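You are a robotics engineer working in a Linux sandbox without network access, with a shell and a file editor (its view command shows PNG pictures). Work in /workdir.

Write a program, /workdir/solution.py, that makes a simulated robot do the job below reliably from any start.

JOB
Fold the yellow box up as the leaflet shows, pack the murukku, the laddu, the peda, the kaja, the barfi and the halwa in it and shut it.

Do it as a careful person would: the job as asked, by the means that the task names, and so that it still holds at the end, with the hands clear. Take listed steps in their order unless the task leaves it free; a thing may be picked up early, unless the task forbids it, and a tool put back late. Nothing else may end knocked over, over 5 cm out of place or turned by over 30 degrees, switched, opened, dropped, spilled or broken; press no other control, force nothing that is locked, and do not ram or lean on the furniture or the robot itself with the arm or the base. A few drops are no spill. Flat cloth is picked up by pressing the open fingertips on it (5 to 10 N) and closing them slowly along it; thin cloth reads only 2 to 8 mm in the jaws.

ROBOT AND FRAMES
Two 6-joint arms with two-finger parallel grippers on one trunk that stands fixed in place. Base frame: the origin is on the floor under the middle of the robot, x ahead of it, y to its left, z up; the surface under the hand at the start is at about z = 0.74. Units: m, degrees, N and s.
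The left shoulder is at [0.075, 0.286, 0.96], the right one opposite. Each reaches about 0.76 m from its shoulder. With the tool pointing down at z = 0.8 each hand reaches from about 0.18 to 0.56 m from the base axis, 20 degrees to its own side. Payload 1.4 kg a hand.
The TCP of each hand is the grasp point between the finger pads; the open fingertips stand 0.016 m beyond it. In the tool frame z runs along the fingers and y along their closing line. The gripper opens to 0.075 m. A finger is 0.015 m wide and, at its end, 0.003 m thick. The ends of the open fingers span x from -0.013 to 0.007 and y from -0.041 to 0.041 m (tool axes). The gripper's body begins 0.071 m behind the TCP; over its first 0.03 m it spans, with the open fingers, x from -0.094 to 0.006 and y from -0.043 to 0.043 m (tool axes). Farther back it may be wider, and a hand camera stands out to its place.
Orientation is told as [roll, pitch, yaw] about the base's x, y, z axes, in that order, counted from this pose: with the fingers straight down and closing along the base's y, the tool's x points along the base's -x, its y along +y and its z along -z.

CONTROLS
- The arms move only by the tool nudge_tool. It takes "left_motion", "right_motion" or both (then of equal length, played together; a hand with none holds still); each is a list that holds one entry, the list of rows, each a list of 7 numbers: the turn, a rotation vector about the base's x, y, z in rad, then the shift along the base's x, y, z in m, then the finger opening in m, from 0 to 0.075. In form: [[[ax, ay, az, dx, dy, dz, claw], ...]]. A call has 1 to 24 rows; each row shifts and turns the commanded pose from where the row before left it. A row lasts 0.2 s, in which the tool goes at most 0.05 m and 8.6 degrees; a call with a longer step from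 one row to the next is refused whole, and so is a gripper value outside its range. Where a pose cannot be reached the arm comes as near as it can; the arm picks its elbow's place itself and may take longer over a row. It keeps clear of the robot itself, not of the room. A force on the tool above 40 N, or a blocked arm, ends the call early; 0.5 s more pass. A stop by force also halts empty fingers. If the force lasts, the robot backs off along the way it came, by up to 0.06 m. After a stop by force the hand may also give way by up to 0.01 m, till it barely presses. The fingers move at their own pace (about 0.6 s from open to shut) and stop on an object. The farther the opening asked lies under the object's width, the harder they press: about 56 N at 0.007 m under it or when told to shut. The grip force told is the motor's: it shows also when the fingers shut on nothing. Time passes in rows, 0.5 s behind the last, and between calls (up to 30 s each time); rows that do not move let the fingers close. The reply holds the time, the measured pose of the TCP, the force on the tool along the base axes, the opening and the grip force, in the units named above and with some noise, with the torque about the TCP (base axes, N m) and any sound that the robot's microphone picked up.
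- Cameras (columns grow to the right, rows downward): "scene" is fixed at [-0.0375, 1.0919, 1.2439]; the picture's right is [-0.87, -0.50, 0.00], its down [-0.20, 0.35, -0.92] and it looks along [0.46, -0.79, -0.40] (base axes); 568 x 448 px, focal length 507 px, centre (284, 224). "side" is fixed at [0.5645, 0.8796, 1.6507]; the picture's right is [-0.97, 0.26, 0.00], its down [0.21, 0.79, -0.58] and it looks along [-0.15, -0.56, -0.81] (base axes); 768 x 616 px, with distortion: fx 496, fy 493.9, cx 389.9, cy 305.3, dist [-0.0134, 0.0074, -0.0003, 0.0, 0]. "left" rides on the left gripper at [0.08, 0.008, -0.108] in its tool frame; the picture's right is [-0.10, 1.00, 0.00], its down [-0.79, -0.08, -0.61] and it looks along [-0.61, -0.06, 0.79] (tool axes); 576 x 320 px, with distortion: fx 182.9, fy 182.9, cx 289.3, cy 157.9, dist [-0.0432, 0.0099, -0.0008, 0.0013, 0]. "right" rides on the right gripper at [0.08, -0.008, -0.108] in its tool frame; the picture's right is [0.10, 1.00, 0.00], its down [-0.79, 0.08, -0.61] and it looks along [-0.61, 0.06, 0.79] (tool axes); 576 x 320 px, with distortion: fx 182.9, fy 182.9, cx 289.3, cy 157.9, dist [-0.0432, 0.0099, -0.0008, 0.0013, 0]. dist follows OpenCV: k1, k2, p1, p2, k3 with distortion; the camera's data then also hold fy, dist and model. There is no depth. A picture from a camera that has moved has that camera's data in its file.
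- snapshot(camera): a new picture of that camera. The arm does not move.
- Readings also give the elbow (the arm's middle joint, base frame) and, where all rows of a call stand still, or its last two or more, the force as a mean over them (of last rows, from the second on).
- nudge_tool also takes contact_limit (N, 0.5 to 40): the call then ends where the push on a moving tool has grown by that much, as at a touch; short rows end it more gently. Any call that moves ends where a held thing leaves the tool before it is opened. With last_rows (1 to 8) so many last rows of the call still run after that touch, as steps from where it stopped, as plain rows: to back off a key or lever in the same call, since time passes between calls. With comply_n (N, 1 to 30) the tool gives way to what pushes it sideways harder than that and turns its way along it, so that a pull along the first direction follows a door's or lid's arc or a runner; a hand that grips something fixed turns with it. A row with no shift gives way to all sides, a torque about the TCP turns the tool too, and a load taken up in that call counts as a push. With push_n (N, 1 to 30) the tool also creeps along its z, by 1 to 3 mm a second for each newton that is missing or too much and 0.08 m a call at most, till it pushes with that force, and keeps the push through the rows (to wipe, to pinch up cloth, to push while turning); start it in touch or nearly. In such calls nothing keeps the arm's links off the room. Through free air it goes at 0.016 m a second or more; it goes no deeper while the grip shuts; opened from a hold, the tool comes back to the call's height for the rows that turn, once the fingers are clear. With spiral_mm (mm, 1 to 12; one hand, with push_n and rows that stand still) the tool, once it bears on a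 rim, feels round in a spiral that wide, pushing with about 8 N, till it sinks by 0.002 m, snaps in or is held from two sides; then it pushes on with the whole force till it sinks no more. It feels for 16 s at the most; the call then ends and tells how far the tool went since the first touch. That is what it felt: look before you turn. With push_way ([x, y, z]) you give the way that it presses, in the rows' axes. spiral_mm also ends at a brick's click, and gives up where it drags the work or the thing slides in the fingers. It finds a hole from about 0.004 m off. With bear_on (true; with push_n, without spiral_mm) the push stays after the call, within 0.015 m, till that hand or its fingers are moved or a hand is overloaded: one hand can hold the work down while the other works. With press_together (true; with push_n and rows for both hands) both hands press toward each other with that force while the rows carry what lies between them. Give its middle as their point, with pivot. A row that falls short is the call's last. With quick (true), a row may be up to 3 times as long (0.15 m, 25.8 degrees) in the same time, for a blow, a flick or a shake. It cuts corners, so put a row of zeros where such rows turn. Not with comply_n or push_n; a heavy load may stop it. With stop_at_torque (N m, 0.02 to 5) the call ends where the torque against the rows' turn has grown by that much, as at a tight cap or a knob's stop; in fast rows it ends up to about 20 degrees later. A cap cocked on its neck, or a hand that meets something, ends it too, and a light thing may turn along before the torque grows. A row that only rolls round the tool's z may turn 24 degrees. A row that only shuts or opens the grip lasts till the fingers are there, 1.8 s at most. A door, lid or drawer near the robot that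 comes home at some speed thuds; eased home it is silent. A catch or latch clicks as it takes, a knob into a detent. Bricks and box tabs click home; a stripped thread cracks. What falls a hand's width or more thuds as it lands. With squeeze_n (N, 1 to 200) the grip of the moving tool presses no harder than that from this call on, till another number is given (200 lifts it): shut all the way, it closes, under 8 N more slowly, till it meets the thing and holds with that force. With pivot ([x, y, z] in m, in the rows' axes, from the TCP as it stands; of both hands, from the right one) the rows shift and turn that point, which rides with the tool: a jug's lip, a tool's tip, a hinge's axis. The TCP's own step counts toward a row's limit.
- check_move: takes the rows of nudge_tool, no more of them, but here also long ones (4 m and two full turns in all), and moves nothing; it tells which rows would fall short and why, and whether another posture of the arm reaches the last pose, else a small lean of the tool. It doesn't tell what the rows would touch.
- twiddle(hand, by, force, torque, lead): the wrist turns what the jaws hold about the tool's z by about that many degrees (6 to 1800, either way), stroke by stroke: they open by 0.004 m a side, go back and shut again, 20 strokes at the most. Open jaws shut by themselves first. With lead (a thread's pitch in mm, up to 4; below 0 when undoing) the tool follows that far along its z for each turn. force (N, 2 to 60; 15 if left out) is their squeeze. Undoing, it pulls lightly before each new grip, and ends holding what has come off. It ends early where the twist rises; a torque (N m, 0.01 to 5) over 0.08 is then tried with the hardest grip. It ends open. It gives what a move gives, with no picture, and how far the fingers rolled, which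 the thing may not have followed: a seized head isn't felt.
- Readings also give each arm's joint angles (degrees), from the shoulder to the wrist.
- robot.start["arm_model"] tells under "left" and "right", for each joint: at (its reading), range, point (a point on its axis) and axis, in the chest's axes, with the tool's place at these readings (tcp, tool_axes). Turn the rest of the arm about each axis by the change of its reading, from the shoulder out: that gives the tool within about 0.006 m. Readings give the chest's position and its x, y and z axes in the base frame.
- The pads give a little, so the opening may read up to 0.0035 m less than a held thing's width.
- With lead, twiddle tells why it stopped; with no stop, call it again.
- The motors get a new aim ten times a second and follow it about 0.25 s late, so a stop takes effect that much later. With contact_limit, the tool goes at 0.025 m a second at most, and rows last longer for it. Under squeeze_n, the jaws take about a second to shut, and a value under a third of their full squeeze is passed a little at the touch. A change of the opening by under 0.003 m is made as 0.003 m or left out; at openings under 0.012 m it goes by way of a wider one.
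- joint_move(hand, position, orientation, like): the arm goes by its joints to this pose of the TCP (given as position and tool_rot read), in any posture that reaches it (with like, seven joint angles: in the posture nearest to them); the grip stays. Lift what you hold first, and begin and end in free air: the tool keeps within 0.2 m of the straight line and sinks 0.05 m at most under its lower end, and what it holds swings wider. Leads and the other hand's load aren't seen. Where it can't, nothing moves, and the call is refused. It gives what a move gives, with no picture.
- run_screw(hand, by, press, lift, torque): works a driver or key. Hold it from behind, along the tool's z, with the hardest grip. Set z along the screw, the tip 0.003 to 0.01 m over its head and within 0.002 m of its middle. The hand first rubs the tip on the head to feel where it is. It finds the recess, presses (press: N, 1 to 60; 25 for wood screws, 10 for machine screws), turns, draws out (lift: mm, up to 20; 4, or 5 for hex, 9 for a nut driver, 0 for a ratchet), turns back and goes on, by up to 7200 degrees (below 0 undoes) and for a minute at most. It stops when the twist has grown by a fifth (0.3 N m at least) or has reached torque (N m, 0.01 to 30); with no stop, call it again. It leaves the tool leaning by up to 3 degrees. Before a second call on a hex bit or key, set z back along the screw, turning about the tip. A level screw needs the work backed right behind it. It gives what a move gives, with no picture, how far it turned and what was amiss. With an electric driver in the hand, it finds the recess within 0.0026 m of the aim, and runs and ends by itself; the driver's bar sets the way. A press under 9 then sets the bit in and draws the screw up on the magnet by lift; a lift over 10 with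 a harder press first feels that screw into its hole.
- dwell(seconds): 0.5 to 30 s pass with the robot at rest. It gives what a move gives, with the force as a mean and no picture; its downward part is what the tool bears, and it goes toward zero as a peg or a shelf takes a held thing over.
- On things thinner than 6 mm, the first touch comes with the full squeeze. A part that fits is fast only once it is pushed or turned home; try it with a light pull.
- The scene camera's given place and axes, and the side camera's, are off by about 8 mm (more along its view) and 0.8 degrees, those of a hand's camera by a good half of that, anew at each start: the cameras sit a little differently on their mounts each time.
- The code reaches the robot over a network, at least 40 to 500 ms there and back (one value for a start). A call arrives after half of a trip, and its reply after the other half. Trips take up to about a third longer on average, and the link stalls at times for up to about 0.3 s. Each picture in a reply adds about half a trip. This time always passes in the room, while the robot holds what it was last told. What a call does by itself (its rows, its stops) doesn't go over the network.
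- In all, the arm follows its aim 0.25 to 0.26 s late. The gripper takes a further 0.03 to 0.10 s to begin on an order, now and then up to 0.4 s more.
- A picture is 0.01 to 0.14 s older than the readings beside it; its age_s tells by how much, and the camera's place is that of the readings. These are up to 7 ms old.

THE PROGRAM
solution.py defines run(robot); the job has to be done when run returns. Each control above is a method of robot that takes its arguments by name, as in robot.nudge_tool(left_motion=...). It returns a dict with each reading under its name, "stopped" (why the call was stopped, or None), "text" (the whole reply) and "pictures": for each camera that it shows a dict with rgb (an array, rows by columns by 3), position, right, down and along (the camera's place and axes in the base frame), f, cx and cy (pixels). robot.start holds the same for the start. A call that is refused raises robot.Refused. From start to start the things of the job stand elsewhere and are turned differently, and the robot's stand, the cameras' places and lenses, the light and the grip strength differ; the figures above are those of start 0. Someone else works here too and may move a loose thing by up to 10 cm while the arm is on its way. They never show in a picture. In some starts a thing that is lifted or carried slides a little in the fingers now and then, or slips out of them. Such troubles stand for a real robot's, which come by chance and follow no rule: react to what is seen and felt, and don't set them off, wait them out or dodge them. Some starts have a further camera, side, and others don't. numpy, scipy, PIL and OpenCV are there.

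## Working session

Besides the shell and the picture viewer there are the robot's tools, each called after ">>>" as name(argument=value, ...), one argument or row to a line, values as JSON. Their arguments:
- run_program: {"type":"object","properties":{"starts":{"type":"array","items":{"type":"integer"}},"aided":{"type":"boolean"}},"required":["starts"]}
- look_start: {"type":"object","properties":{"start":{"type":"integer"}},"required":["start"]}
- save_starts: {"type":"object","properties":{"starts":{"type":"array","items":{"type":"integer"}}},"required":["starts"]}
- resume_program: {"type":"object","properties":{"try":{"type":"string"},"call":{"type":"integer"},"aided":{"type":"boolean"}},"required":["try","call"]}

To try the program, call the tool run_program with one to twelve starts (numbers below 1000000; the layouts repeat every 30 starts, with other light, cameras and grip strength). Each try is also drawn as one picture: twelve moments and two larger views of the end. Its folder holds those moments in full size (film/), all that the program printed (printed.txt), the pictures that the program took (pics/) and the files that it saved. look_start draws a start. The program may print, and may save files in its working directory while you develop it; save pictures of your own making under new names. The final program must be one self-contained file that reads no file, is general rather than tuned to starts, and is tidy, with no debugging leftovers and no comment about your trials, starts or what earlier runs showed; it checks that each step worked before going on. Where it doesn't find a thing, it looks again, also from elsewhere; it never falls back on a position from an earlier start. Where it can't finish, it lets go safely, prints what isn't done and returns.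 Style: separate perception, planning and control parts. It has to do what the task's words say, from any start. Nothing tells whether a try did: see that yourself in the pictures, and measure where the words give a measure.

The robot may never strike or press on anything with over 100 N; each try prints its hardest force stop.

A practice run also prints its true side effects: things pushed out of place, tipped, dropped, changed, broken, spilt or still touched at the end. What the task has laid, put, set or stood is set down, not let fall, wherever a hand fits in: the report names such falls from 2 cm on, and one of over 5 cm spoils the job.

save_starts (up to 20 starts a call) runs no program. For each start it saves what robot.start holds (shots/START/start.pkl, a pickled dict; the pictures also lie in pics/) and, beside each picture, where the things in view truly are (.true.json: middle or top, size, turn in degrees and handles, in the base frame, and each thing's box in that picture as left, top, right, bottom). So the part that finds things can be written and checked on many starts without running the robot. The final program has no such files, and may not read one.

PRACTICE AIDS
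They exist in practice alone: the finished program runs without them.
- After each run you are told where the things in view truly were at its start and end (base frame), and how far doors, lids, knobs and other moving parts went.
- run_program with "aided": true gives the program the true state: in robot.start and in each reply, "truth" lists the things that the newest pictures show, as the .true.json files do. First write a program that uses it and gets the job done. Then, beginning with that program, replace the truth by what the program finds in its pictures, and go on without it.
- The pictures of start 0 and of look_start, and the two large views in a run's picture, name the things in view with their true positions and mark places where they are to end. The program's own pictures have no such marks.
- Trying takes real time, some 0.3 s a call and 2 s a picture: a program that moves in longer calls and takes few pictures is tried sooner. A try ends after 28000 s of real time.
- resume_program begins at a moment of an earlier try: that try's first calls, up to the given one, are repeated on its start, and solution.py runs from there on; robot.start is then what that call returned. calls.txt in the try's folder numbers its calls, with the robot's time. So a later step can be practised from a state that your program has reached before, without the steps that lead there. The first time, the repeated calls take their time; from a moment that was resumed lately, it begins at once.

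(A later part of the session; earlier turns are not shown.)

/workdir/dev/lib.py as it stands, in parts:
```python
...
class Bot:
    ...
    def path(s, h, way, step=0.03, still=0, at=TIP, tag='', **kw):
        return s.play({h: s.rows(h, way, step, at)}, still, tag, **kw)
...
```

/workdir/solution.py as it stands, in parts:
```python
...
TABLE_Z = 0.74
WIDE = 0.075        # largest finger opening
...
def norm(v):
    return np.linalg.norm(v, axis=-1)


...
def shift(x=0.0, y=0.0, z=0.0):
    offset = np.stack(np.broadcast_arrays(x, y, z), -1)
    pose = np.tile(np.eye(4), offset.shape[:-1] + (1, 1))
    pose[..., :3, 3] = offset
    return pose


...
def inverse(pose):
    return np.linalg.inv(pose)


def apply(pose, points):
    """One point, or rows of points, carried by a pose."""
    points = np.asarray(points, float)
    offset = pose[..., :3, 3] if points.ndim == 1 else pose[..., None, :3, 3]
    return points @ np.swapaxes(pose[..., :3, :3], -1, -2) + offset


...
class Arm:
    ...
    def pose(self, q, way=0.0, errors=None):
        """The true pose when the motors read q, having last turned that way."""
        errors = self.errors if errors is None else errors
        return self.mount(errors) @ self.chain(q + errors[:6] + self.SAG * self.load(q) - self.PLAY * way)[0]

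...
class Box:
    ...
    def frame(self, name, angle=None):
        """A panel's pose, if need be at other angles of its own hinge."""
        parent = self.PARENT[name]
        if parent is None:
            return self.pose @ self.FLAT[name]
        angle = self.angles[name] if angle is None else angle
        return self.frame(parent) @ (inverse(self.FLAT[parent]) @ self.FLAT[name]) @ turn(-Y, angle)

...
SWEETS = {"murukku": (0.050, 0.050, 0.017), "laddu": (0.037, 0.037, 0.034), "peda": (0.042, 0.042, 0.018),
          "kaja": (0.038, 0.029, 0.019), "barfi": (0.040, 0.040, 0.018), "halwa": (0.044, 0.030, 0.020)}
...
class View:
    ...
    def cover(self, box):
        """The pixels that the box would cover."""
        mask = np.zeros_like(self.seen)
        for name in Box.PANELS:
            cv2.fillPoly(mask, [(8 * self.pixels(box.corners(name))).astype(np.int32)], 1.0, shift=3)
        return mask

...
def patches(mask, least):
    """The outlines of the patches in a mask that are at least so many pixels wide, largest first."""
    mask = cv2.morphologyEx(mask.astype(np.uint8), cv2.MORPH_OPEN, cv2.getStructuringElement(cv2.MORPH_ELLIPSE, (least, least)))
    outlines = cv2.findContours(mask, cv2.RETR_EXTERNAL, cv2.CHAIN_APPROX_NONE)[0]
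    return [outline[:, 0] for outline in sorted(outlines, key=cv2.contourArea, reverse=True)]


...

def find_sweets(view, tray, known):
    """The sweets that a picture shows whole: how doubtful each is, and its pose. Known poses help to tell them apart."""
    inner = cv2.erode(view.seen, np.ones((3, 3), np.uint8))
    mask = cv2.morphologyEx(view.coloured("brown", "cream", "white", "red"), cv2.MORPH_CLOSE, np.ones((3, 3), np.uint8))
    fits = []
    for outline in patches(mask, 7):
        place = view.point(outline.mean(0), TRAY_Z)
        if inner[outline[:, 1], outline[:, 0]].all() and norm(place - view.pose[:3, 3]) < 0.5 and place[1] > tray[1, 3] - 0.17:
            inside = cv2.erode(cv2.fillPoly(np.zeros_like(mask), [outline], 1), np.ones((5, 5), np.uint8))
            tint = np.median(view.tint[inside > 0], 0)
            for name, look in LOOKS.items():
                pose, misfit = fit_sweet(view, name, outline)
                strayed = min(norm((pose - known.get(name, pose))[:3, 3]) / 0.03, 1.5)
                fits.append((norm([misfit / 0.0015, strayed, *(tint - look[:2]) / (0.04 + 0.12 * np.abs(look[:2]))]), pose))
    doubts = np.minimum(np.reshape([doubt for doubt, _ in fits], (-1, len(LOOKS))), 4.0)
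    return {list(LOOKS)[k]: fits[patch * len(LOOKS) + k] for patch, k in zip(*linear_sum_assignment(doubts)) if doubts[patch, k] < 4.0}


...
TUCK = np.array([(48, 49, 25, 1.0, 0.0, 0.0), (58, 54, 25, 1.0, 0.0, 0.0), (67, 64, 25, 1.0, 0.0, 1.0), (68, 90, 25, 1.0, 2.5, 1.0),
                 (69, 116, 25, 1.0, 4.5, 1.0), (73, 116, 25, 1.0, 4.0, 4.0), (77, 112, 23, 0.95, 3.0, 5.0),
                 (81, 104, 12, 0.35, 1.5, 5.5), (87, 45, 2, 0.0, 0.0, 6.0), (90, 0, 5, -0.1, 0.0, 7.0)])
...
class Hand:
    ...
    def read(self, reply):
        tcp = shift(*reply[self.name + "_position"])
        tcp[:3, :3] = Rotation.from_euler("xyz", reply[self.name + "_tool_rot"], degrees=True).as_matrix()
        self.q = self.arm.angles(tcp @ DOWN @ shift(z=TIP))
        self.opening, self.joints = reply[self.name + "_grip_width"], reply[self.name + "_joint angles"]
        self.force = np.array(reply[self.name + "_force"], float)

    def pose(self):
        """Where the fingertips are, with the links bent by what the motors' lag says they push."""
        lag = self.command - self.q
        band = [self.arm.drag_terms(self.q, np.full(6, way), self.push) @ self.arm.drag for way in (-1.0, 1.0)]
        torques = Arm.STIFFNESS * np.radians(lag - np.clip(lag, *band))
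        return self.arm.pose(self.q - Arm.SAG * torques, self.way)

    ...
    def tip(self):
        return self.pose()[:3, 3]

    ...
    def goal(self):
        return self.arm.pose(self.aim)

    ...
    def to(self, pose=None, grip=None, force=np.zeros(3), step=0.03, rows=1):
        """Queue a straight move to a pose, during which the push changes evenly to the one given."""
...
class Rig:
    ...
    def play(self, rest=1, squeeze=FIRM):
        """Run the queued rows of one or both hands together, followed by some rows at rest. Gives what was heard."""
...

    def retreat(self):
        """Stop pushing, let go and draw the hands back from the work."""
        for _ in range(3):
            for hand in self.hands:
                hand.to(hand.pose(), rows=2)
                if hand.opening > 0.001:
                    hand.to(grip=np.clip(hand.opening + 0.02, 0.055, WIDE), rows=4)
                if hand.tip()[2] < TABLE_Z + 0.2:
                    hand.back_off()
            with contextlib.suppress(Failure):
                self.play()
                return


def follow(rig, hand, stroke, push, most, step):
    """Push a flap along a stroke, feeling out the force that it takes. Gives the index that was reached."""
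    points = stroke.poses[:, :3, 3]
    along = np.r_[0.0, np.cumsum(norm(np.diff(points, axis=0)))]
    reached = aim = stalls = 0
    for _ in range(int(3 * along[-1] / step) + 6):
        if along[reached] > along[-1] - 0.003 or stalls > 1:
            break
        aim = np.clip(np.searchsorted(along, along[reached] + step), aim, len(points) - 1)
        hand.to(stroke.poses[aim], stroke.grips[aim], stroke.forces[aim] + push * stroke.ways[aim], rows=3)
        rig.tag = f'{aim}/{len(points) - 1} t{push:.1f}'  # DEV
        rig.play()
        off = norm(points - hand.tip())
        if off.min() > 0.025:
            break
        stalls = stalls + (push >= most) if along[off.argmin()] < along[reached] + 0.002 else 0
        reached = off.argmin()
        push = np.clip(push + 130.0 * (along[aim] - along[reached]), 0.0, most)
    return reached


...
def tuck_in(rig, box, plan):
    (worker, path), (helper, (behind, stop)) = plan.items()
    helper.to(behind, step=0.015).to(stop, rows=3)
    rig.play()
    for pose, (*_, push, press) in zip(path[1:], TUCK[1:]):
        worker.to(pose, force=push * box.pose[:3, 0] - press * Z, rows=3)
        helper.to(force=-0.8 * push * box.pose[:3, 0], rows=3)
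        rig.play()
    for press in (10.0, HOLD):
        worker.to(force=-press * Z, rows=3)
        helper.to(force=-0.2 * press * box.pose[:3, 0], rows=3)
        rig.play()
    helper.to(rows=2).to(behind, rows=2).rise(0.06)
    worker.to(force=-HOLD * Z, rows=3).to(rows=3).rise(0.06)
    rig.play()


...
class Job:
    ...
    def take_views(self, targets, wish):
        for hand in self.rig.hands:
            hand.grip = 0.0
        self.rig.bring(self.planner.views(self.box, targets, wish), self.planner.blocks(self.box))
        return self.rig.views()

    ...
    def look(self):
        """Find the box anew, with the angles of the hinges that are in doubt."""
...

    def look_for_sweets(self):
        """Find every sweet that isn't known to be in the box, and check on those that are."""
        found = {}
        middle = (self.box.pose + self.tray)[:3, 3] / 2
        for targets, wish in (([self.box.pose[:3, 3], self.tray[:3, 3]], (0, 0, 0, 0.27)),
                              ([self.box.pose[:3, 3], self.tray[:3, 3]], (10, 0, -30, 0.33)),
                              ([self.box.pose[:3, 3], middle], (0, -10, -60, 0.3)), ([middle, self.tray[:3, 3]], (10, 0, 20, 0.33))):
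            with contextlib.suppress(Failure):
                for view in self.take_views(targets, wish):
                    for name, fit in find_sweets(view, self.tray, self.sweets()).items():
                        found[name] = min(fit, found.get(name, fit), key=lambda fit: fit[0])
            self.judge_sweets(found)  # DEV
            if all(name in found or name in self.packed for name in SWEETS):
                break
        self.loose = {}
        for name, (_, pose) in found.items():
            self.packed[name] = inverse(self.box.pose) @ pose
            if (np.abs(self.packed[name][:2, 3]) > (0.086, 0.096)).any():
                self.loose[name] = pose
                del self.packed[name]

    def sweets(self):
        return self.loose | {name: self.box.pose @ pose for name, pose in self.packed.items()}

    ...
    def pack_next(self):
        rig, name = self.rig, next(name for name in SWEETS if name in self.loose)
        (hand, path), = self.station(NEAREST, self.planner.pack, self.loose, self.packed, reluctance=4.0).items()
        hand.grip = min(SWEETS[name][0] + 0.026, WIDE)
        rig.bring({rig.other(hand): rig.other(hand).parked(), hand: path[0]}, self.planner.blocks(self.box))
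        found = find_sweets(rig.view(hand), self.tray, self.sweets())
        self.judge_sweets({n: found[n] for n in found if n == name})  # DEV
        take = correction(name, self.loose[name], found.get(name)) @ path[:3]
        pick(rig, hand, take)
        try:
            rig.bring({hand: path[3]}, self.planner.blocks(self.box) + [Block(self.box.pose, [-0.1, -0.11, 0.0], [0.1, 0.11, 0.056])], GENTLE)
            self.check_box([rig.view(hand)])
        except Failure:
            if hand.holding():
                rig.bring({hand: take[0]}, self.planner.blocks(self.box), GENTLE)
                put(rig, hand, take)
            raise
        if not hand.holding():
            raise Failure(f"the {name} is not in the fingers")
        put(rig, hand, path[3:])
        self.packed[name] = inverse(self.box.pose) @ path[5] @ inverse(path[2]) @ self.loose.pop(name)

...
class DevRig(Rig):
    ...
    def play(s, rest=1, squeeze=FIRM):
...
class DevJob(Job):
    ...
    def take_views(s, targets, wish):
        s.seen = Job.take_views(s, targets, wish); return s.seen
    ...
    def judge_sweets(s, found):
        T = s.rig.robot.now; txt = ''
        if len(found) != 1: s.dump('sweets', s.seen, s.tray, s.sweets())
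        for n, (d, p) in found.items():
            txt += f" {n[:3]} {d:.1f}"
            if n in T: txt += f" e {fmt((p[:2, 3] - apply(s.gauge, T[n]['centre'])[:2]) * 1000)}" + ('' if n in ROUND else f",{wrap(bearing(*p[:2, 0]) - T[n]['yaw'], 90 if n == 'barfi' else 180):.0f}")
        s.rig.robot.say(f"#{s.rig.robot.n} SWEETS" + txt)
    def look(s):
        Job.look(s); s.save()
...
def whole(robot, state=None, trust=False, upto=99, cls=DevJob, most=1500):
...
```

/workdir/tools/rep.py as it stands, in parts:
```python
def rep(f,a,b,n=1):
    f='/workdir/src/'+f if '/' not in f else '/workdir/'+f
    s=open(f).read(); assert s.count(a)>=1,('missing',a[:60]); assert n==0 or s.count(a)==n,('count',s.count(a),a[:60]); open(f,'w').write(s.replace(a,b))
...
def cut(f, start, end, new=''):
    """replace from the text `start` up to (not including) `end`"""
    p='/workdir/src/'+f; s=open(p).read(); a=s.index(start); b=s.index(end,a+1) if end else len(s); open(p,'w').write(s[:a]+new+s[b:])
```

View /workdir/view/a.png

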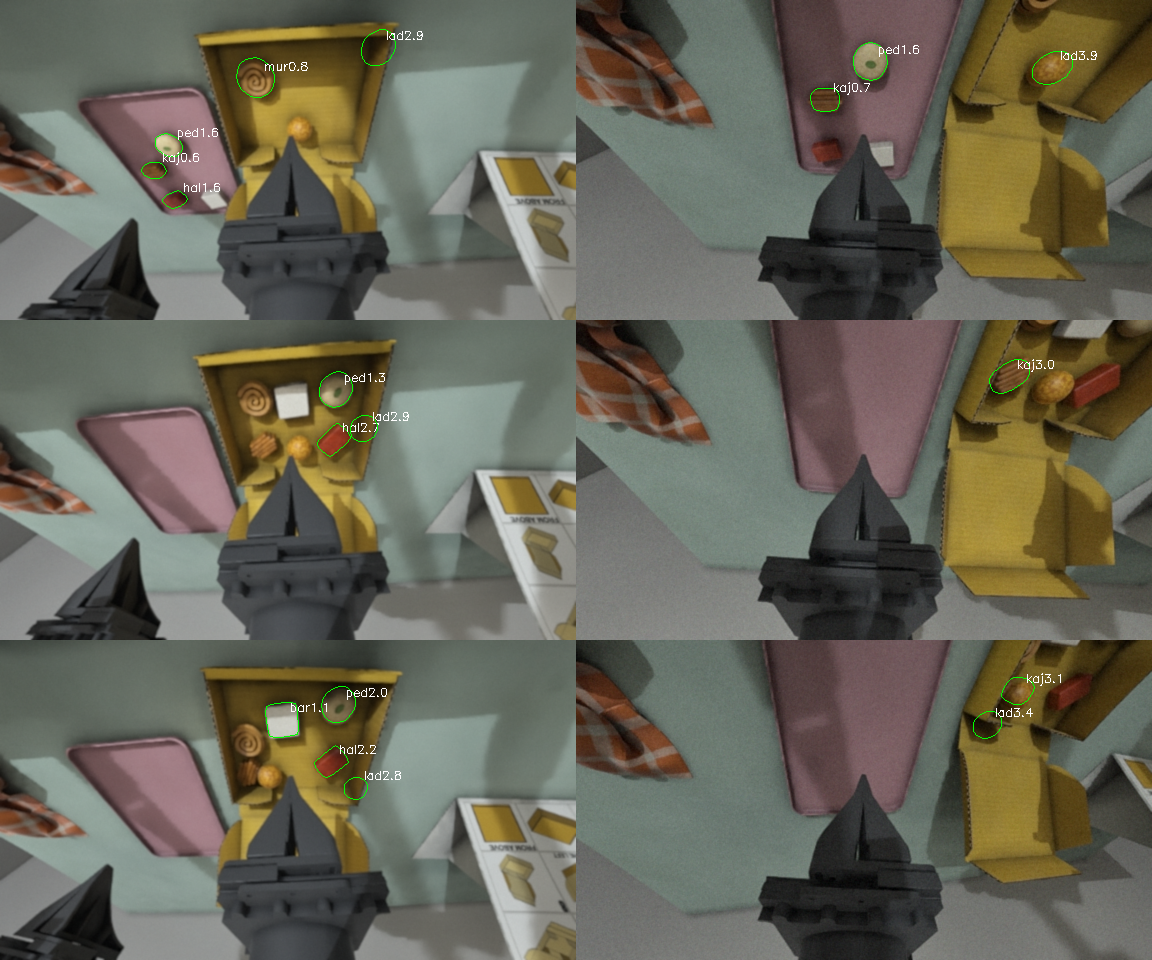

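```bash
cd /workdir && cat src/c_plan.py && grep -n "^65[0-9]" runs/064_start9/calls.txt | cut -c1-330
```

```text
# ======================================================================== planning

DICE = np.random.default_rng(0)


class Failure(Exception):
    """A step did not work."""


class Block:
    """An obstacle: the space between two corners in some frame."""

    def __init__(self, pose, low, high):
        self.half = (np.array(high) - low) / 2
        self.into = inverse(pose @ shift(*(low + self.half)))

    def gaps(self, balls):
        beyond = np.abs(apply(self.into, balls[..., :3])) - self.half
        return norm(np.maximum(beyond, 0.0)) + np.minimum(beyond.max(-1), 0.0) - balls[..., 3]


def panel_block(box, name):
    return Block(box.frame(name), [*Box.OUTLINE[name].min(0), -CARD / 2], [*Box.OUTLINE[name].max(0), CARD / 2])


def panel_blocks(box, without=()):
    return [panel_block(box, name) for name in Box.PANELS if name not in without and box.corners(name)[..., 2].max() > TABLE_Z + 0.01]


STAND = Block(np.eye(4), [-0.4, -0.6, 0.84], [0.16, 0.6, 0.89])
# Balls (x, y, z, radius) that cover one finger and the rest of a hand, from the point between the fingertips.
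FINGER = np.array([(0, 2, -3, 3), (-4, 3, -14, 6), (-2, 5, -30, 6), (-3, 8, -50, 8), (-22, 8, -50, 8), (-6, 10, -72, 11), (-33, 10, -72, 11),
                   (-11, 4, -22, 6), (-18, 5, -30, 6), (-25, 5, -37, 6), (-32, 6, -43, 6), (-40, 6, -50, 7), (-49, 6, -58, 7),
                   (-60, 8, -68, 9), (-73, 6, -73, 7), (-84, 4, -76, 6)]) / 1000
PALM = np.array([(x, y, -97, 14) for x in (-76, -44, -10) for y in (-29, 0, 29)]
                + [(-44, 0, z, 31) for z in (-125, -155, -185, -215)]
                + [(-82, 0, -118, 16), (10, 0, -132, 9), (35, 0, -132, 9), (60, 0, -132, 9), (88, 0, -134, 20)]) / 1000


def gripper_balls(opening):
    finger = FINGER + np.multiply.outer(opening, [[0.0, 0.5, 0.0, 0.0]])
    return np.concatenate([finger, finger * [1, -1, 1, 1], np.broadcast_to(PALM, finger.shape[:-2] + PALM.shape)], -2)


def arm_balls(arm, q, opening, mount=np.eye(4)):
    """Balls that cover a hand and its arm."""
    pose, _, points, links = arm.chain(q)
    gripper = gripper_balls(np.broadcast_to(opening, q.shape[:-1]))
    parts = np.linspace(0.0, 1.0, 6)[:, None]
    centres = [apply(pose, gripper[..., :3]), apply(links[..., 3, :, :], arm.points[4] + [[0, 0, 0.026], [-0.04, 0, 0.026]]),
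               points[..., 3:4, :] * (1 - parts) + points[..., 2:3, :] * parts,
               points[..., 2:3, :] * (1 - parts) + points[..., 1:2, :] * parts]
    centres = apply(mount, np.concatenate(centres, -2))
    radii = np.r_[FINGER[:, 3], FINGER[:, 3], PALM[:, 3], 0.037, 0.03, [0.04] * 6, [0.044] * 6]
    return np.concatenate([centres, np.broadcast_to(radii[:, None], centres.shape[:-1] + (1,))], -1)


def ball_gaps(balls, others):
    """Distance from each ball to the nearest of the others."""
    others = others.reshape(-1, 4)
    nearest = (cdist(balls.reshape(-1, 4)[:, :3], others[:, :3]) - others[:, 3]).min(1)
    return nearest.reshape(balls.shape[:-1]) - balls[..., 3]


class Postures:
    """A batch of postures of one arm, both as it truly stands and as the robot takes it to be commanded."""

    def __init__(self, arm, q, opening=0.0, force=np.zeros(3)):
        command = q + arm.give(q, force)
        self.true = arm_balls(arm, q + arm.errors[:6], opening, arm.mount(arm.errors))
        self.told = arm_balls(arm, command, opening)
        self.room = np.minimum(np.minimum(arm.room(q), arm.room(command)), np.minimum(q[..., 2] - 24.0, q[..., 1] + 60.0))

    def slack(self, blocks):
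        """Free space in m round each posture. A degree to a joint's limit counts as a millimetre."""
        hand = self.told[..., :-12, :]
        own = norm(hand[..., None, :3] - self.told[..., None, -5:, :3]) - hand[..., 3:] - 0.036
        gaps = [(self.room[..., None] - 3.0) / 1000, own.min(-1), STAND.gaps(hand) - 0.012,
                STAND.gaps(self.true[..., :-12, :]), np.where(self.true[..., 3] > 0.0065, self.true[..., 2] - self.true[..., 3] - TABLE_Z, 1.0)]
        return functools.reduce(np.minimum, [gap.min(-1) for gap in gaps + [block.gaps(self.true) for block in blocks]])

    def slack_to(self, other):
        return np.minimum(ball_gaps(self.true, other.true), ball_gaps(self.told, other.told) - 0.005).min(-1)

    def __getitem__(self, which):
        part = copy.copy(self)
        part.true, part.told, part.room = self.true[which], self.told[which], self.room[which]
        return part


def leaning(ahead=0.0, left=0.0, yaw=0.0):
    """Tool axes with the fingers pointing down, and ahead and to the left by these angles."""
    return turn(X, left) @ turn(-Y, ahead) @ turn(Z, yaw) @ DOWN


def tilted(pose, angle):
    """The box's pose when it is tilted back over the foot of its front wall."""
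    return pose @ shift(-0.088) @ turn(-Y, angle) @ shift(0.088)


def merit(slack, enough=0.015):
    return np.where(slack > 0.0, np.sqrt(np.clip(slack / enough, 0.0, 1.0)), -np.inf)


def bulge(axes, way, height=0.0):
    """How far the shut fingers stand out that way from the point between their tips, at some height above it."""
    corners = np.array([(x, y * (0.004 + 0.2 * height), -height) for x in (-0.006 - 0.6 * height, 0.006) for y in (-1, 1)])
    return ((np.asarray(way)[..., None, :] @ axes[..., :3, :3]) * corners).sum(-1).max(-1)[..., None]


class Options:
    """Ways in which a hand could do one thing: paths of poses, rated by the free space round them."""

    def __init__(self, hand, paths, costs, blocks, opening=0.0, force=np.zeros(3), keep=150):
        count = paths.shape[1]
        some = np.arange(count) if count < 20 else np.linspace(0, count - 1, 9).round().astype(int)
        q = hand.arm.solve(paths[:, some])
        reached = np.flatnonzero(hand.arm.room(q).min(1) > 3.0)
        postures = Postures(hand.arm, q[reached], np.broadcast_to(opening, count)[some], np.broadcast_to(force, (count, 3))[some])
        scores = merit(postures.slack(blocks).min(1)) - costs[reached] - hand.variety * DICE.random(len(reached))
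        order = np.argsort(-scores)[:min(keep, np.isfinite(scores).sum())]
        self.hand, self.numbers, self.scores, self.postures = hand, reached[order], scores[order], postures[order]
        self.paths = paths[self.numbers]
        if os.environ.get('OPT'): print(hand.name, 'paths', len(paths), np.isfinite(costs).sum(), 'reached', len(reached), np.isfinite(costs[reached]).sum(), 'free', len(order), (postures.slack(blocks)[postures.slack(blocks).min(1).argmax()] * 1000).round() if len(reached) else q[hand.arm.room(q).min(1).argmax()][[0, -1]], file=sys.stdout)  # DEV


def best_one(choices, task):
    """The path that rates best among these options, under its hand."""
    best = max(choices, key=lambda options: options.scores.max(initial=-np.inf))
    if not len(best.scores):
        raise Failure("no hand has room to " + task)
    note(task, best.hand.name[0], best.numbers[0], round(best.scores[0], 2))  # DEV
    return {best.hand: best.paths[0]}


def best_pair(choices, task):
    """Of pairs of options for the two hands, the two paths that go best together, each under its hand."""
    best, top = None, -np.inf
    for first, second in choices:
        for k, score in enumerate(first.scores[:25] if len(second.scores) else ()):
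            if score + second.scores[0] + 1.0 <= top:
                break
            crossed = np.maximum(first.hand.side * (second.paths[:, 0, 1, 3] - first.paths[k, 0, 1, 3]), 0.0)
            totals = score + second.scores + merit(second.postures.slack_to(first.postures[k]).min(1), 0.025) - 3.0 * crossed
            if totals.max() > top:
                best, top = ((first, k), (second, totals.argmax())), totals.max()
    if best is None:
        raise Failure("the hands have no room to " + task)
    note(task, *[f'{o.hand.name[0]}{o.numbers[k]}:{o.scores[k]:.2f}' for o, k in best], f'gap {best[0][0].postures[best[0][1]].slack_to(best[1][0].postures[best[1][1]]).min() * 1000:.0f}')  # DEV
    return {options.hand: options.paths[k] for options, k in best}


def press_poses(pose, spots):
    """Poses of shut fingers that stand on these spots of the flat card, and how awkward each is."""
    ahead, left, yaw = grid((0, 15, 30, 42), (-40, -27, -14, 0, 14, 27, 40), (-100, -65, -30, 0, 30, 65, 100))
    axes = (pose @ leaning(ahead, left, yaw))[:, None]
    points = apply(pose, np.c_[spots, np.full(len(spots), CARD)])
    poses = placed(axes, points + bulge(axes, -Z) * Z).reshape(-1, 4, 4)
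    return poses, 0.8 * (1.0 + poses[:, 2, 2]) + np.repeat(np.abs(yaw), len(spots)) / 2000


def pinch_poses(spots, ways):
    """In a panel's frame, poses of jaws round it: their tips at one of the spots and pointing one of the ways."""
    spot, way, flip = grid(range(len(spots)), ways, (0, 180))
    r, t = np.array(spots)[spot.astype(int)].T
    return shift(r, t) @ turn(Z, way) @ turn(Y, 90.0) @ turn(Z, 90.0 + flip)


def route(arm, start, goal, opening, blocks, other, margin):
    """Joint angles of a free way from start to goal, or None."""
    def raised(q, heights):
        return arm.solve(shift(z=heights) @ arm.pose(q))

    def slack(q):
        postures = Postures(arm, q, opening)
        return np.minimum(postures.slack(blocks), postures.slack_to(other))

    if Postures(arm, goal, opening).slack_to(other) < margin:
        return None
    heights = grid((0.0, 0.04, 0.09, 0.15), (0.0, 0.04, 0.09, 0.15))
    corners = np.stack([raised(start, heights[0]), raised(goal, heights[1])], 1)
    detours = np.tile(corners, (8, 1, 1)) + DICE.normal(0.0, 15.0, (8 * len(corners), 1, 6))
    parts = np.linspace(0.0, 1.0, 10)[:, None]
    for vias in (corners, detours):
        ways = np.concatenate([np.broadcast_to(start, vias[:, :1].shape), vias, np.broadcast_to(goal, vias[:, :1].shape)], 1)
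        q = (ways[:, :-1, None] * (1 - parts) + ways[:, 1:, None] * parts).reshape(len(ways), -1, 6)
        ends = [slack(end) - 0.003 + 0.0007 * norm(q - end) for end in (start, goal)]
        spare = (slack(q) - np.minimum(0.012, np.minimum(*ends))).min(1)
        score = np.where(spare > margin / 3 - 0.006, 10000 * np.minimum(spare, 0.002) - norm(np.diff(ways, axis=1)).sum(1), -np.inf)
        if np.isfinite(score.max()):
            return ways[score.argmax(), 1:]
    return None


def plan_moves(hands, goals, blocks):
    """Stages of free ways that take hands to their goals: together, one after the other, or with one making way first."""
    def swept(hand, way):
        corners = np.vstack([hand.aim, way])
        return Postures(hand.arm, np.linspace(corners[:-1], corners[1:], 6).reshape(-1, 6), WIDE)

    moves = list(goals.items())
    orders = [moves, moves[::-1]]
    orders += [[(hand, hand.parked())] + order for order in orders for hand in hands if hand is not order[0][0] and not hand.holding()]
    for margin, order in itertools.product((0.015, 0.0), orders):
        at, stages = {hand: hand.aim for hand in hands}, []
        for hand, pose in order:
            other = hands[hand is hands[0]]
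            way = route(hand.arm, at[hand], hand.arm.solve(pose), max(hand.grip, hand.opening), blocks,
                        Postures(other.arm, at[other], other.opening), margin)
            if way is None:
                break
            at[hand] = way[-1]
            stages.append((hand, way))
        else:
            together = len(stages) == 2 and swept(*stages[0]).slack_to(swept(*stages[1])).min() > 0.015
            return [dict(stages)] if together else [dict([stage]) for stage in stages]
    raise Failure("no free way for the hands")


note = lambda *a: None  # DEV
650:650 1363.6 s nudge_tool
651:651 1365.4 s dwell
652:652 1367.4 s nudge_tool
653:653 1369.1 s dwell
654:654 1370.1 s nudge_tool
655:655 1371.9 s dwell
656:656 1372.9 s nudge_tool
657:657 1374.7 s dwell
658:658 1376.5 s joint_move
659:659 1382.1 s nudge_tool
```

```bash
cd /workdir && cat tools/rep.py tools/src.py tools/exp.sh && sed -n '/^class Box/,$p' src/a_base.py && sed -n 1,30p src/a_base.py
```

```text
def rep(f,a,b,n=1):
    f='/workdir/src/'+f if '/' not in f else '/workdir/'+f
    s=open(f).read(); assert s.count(a)>=1,('missing',a[:60]); assert n==0 or s.count(a)==n,('count',s.count(a),a[:60]); open(f,'w').write(s.replace(a,b))
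A,B,C,S,D,J='a_base.py','b_see.py','c_plan.py','c_steps.py','d_control.py','e_job.py'

def cut(f, start, end, new=''):
    """replace from the text `start` up to (not including) `end`"""
    p='/workdir/src/'+f; s=open(p).read(); a=s.index(start); b=s.index(end,a+1) if end else len(s); open(p,'w').write(s[:a]+new+s[b:])
import sys,os,pickle,time,glob
sys.path.insert(0,'/workdir/tools'); from rect import truth
for f in sorted(glob.glob('/workdir/src/*.py')): exec(compile(open(f).read(),f,'exec'))
np.set_printoptions(precision=1,suppress=True,linewidth=220)
def draw(view,box,reach=3):
    im=cv2.resize(view.rgb[...,::-1],None,fx=1.5,fy=1.5,interpolation=cv2.INTER_CUBIC); im[cv2.resize(view.seen,None,fx=1.5,fy=1.5)<.5]//=2
    s,p,a,o=match_edges(view,box,np.ones(len(Box.OWNERS),bool),reach)
    for px,d in zip(view.pixels(p),o): cv2.circle(im,tuple(((px+.5)*1.5-.5).round().astype(int).tolist()),1,(255,80,0) if abs(d)<2 else (0,0,255),-1)
    return im
_v=View.__init__
def _vi(s,p,*a): _v(s,p,*a); s.rgb=p['rgb']
View.__init__=_vi
def sheet(ims,c=2,f='view/a.png',scale=1):
    ims=list(ims)+[ims[0]*0]*(-len(ims)%c); cv2.imwrite('/workdir/'+f,cv2.resize(np.vstack([np.hstack(ims[i:i+c]) for i in range(0,len(ims),c)]),None,fx=scale,fy=scale,interpolation=cv2.INTER_AREA))
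def xyw(P): return np.array([P[0,3]*1000,P[1,3]*1000,bearing(*P[:2,0])])
#!/bin/bash
# exp.sh < body : builds a dev solution.py
cd /workdir; cat > dev/exp.py; cat src/[a-e]_*.py dev/devtools.py dev/exp.py > solution.py; python3 -c "exec(compile(open('solution.py').read(),'solution.py','exec'))"
class Box:
    """The box as a tree of flat panels: where it lies and how far each hinge is folded."""

    PANELS = list(pattern())
    PARENT = {name: panel[0] for name, panel in pattern().items()}
    FLAT = {name: shift(u / 1000, v / 1000, CARD / 2) @ turn(Z, way) for name, (_, u, v, way, _) in pattern().items()}
    OUTLINE = {name: np.array(panel[4]) / 1000 for name, panel in pattern().items()}
    SAMPLES = edge_samples()
    OWNERS = SAMPLES[:, 0].astype(int)

    def __init__(self, pose, angles=None):
        self.pose = pose
        self.angles = dict.fromkeys(self.PANELS, 0.0) | (angles or {})

    def folded(self, angles):
        return Box(self.pose, self.angles | angles)

    def at(self, pose):
        return Box(pose, self.angles)

    @classmethod
    def hangs_on(cls, name, hinges):
        return name is not None and (name in hinges or cls.hangs_on(cls.PARENT[name], hinges))

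    @classmethod
    def moved_by(cls, hinges):
        """Which of the edge samples these hinges move."""
        return np.array([cls.hangs_on(name, hinges) for name in cls.PANELS])[cls.OWNERS]

    def frame(self, name, angle=None):
        """A panel's pose, if need be at other angles of its own hinge."""
        parent = self.PARENT[name]
        if parent is None:
            return self.pose @ self.FLAT[name]
        angle = self.angles[name] if angle is None else angle
        return self.frame(parent) @ (inverse(self.FLAT[parent]) @ self.FLAT[name]) @ turn(-Y, angle)

    def frames(self):
        return np.stack(np.broadcast_arrays(*map(self.frame, self.PANELS)), -3)

    def edges(self, chosen=slice(None)):
        """The edge samples' places, their ways out of their panels, and the panels' normals."""
        frames, (_, r, t, out_r, out_t) = self.frames()[..., self.OWNERS[chosen], :3, :], self.SAMPLES[chosen].T[..., None]
        return frames[..., 3] + r * frames[..., 0] + t * frames[..., 1], out_r * frames[..., 0] + out_t * frames[..., 1], frames[..., 2]

    def rims(self):
        """Which of the edge samples belong to the sides, or to ears that no other panel covers."""
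        covered = [f"{hand} {end} ear" for end, roof in (("front", "wall top"), ("back", "lid")) for hand in HANDS if np.min(self.angles[roof]) > 50.0]
        return self.moved_by(("left side", "right side")) & ~self.moved_by(covered)

    def corners(self, name):
        return apply(self.frame(name), np.pad(self.OUTLINE[name], ((0, 0), (0, 1))))


# Length, width and height of the sweets, in the order of packing.
SWEETS = {"murukku": (0.050, 0.050, 0.017), "laddu": (0.037, 0.037, 0.034), "peda": (0.042, 0.042, 0.018),
          "kaja": (0.038, 0.029, 0.019), "barfi": (0.040, 0.040, 0.018), "halwa": (0.044, 0.030, 0.020)}
ROUND = ("murukku", "laddu", "peda")
TRAY = np.array([0.28, 0.20, 0.014])
TRAY_Z = TABLE_Z + 0.004    # the tray's floor


"""Fold the yellow snack box, pack the six sweets into it and shut it."""
import collections
import contextlib
import copy
import functools
import itertools

import cv2
import numpy as np
from scipy.ndimage import map_coordinates
from scipy.optimize import linear_sum_assignment
from scipy.spatial.distance import cdist
from scipy.spatial.transform import Rotation

# ======================================================================== geometry and models
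# Poses are 4 x 4 matrices, lengths are in m and angles in degrees. Leading axes hold batches.

X, Y, Z = np.eye(3)
HANDS = ("left", "right")
TABLE_Z = 0.74
WIDE = 0.075        # largest finger opening
TIP = 0.016         # from the TCP to the fingertips


def norm(v):
    return np.linalg.norm(v, axis=-1)


def unit(v):
    return np.asarray(v, float) / np.maximum(norm(v), 1e-12)[..., None]
```

```bash
cd /workdir && python3 - <<'E'
exec(open('/workdir/tools/rep.py').read())
rep(A,'''        return apply(self.frame(name), np.pad(self.OUTLINE[name], ((0, 0), (0, 1))))
''','''        return apply(self.frame(name), np.pad(self.OUTLINE[name], ((0, 0), (0, 1))))

    def holds(self, pose):
        """Whether a sweet at this pose lies on the floor, inside the walls."""
        return (np.abs(inverse(self.pose) @ pose)[:2, 3] < (0.076, 0.086)).all()
''')
rep(B,'def find_sweets(view, tray, known):','def find_sweets(view, box, tray, known):')
rep(B,'''    fits = []
    for outline in patches(mask, 7):''','''    cover, fits = view.cover(box), []
    for outline in patches(mask, 7):''')
rep(B,'''            tint = np.median(view.tint[inside > 0], 0)
''','''            tint, on_card = np.median(view.tint[inside > 0], 0), cover[inside > 0].mean() > 0.6
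''')
rep(B,'''                fits.append((norm([misfit / 0.0015, strayed, *(tint - look[:2]) / (0.04 + 0.12 * np.abs(look[:2]))]), pose))
''','''                doubt = norm([misfit / 0.0015, strayed, *(tint - look[:2]) / (0.04 + 0.12 * np.abs(look[:2]))])
                fits.append((doubt if on_card == box.holds(pose) else np.inf, pose))
''')
cut(J,'    def look_for_sweets(self):','    def sweets(self):','''    def look_for_sweets(self):
        """Find every sweet that isn't known to be in the box, and check on those that are."""
        found, sure = {}, set()
        box, tray = self.box.pose[:3, 3], self.tray[:3, 3]
        for targets, wish in (([box, tray], (0, 0, 0, 0.27)), ([box, tray + 0.08 * X], (10, 0, -30, 0.33)),
                              ([box, (box + tray) / 2], (0, -10, -60, 0.3)), ([(box + tray) / 2, tray], (10, 0, 20, 0.33))):
            with contextlib.suppress(Failure):
                for view in self.take_views(targets, wish):
                    for name, fit in find_sweets(view, self.box, self.tray, self.sweets()).items():
                        found[name] = min(fit, found.get(name, fit), key=lambda fit: fit[0])
            self.judge_sweets(found)  # DEV
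            sure = {name for name, (doubt, _) in found.items() if doubt < 2.3}
            if len(sure | set(self.packed)) == len(SWEETS):
                break
        self.loose = {}
        for name in sure | set(found) - set(self.packed):
            self.packed.pop(name, None)
            if self.box.holds(found[name][1]):
                self.packed[name] = inverse(self.box.pose) @ found[name][1]
            else:
                self.loose[name] = found[name][1]

''')
rep(J,'find_sweets(rig.view(hand), self.tray, self.sweets())','find_sweets(rig.view(hand), self.box, self.tray, self.sweets())')
cut(D,'    def retreat(self):','\n\ndef follow','''    def retreat(self):
        """Stop pushing, let go and draw the hands back from the work, and apart if they are in each other's way."""
        for hand in self.hands:
            hand.to(hand.pose(), rows=2)
            if hand.opening > 0.001:
                hand.to(grip=np.clip(hand.opening + 0.02, 0.055, WIDE), rows=4)
        with contextlib.suppress(Failure):
            self.play()
        waiting = [hand for hand in self.hands if hand.tip()[2] < TABLE_Z + 0.2]
        for apart, hand in itertools.product((0.0, 0.02, 0.04), self.hands):
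            if hand in waiting:
                with contextlib.suppress(Failure):
                    hand.to(shift(0.0, apart * hand.side, apart) @ hand.goal() @ shift(z=apart - 0.06), step=0.015)
                    self.play()
                    waiting.remove(hand)
''')
rep(D,'''    for pose, (*_, push, press) in zip(path[1:], TUCK[1:]):
        worker.to(pose, force=push * box.pose[:3, 0] - press * Z, rows=3)
''','''    for pose, (lid, *_, push, press) in zip(path[1:], TUCK[1:]):
        if lid == 90.0:
            worker.to(grip=worker.opening + 0.008, force=worker.push, rows=2)
        worker.to(pose, force=push * box.pose[:3, 0] - press * Z, rows=3)
''')
E
cat > tools/build.sh <<'E'
#!/bin/bash
# final build: strips DEV lines
cd /workdir; python3 - <<'P'
import glob,re
parts=[''.join(l for l in open(f) if not l.rstrip().endswith('# DEV')).strip('\n') for f in sorted(glob.glob('src/[a-e]_*.py'))]
s=re.sub(r'\n{4,}','\n\n\n','\n\n\n'.join(parts))+'\n'
open('solution.py','w').write(s); exec(compile(s,'solution.py','exec'),{})
print(len(s.splitlines()),'lines; leftovers:',re.findall(r'.*(?:note\(|\.log =|os\.|sys\.|\.tag).*',s))
P
E
chmod +x tools/build.sh; tools/build.sh; python3 -m pyflakes solution.py 2>&1 | head; tools/exp.sh <<'E'
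def run(robot): whole(robot, most=900)
E
```

```text
2038 lines; leftovers: []
python3.13: No module named pyflakes
```

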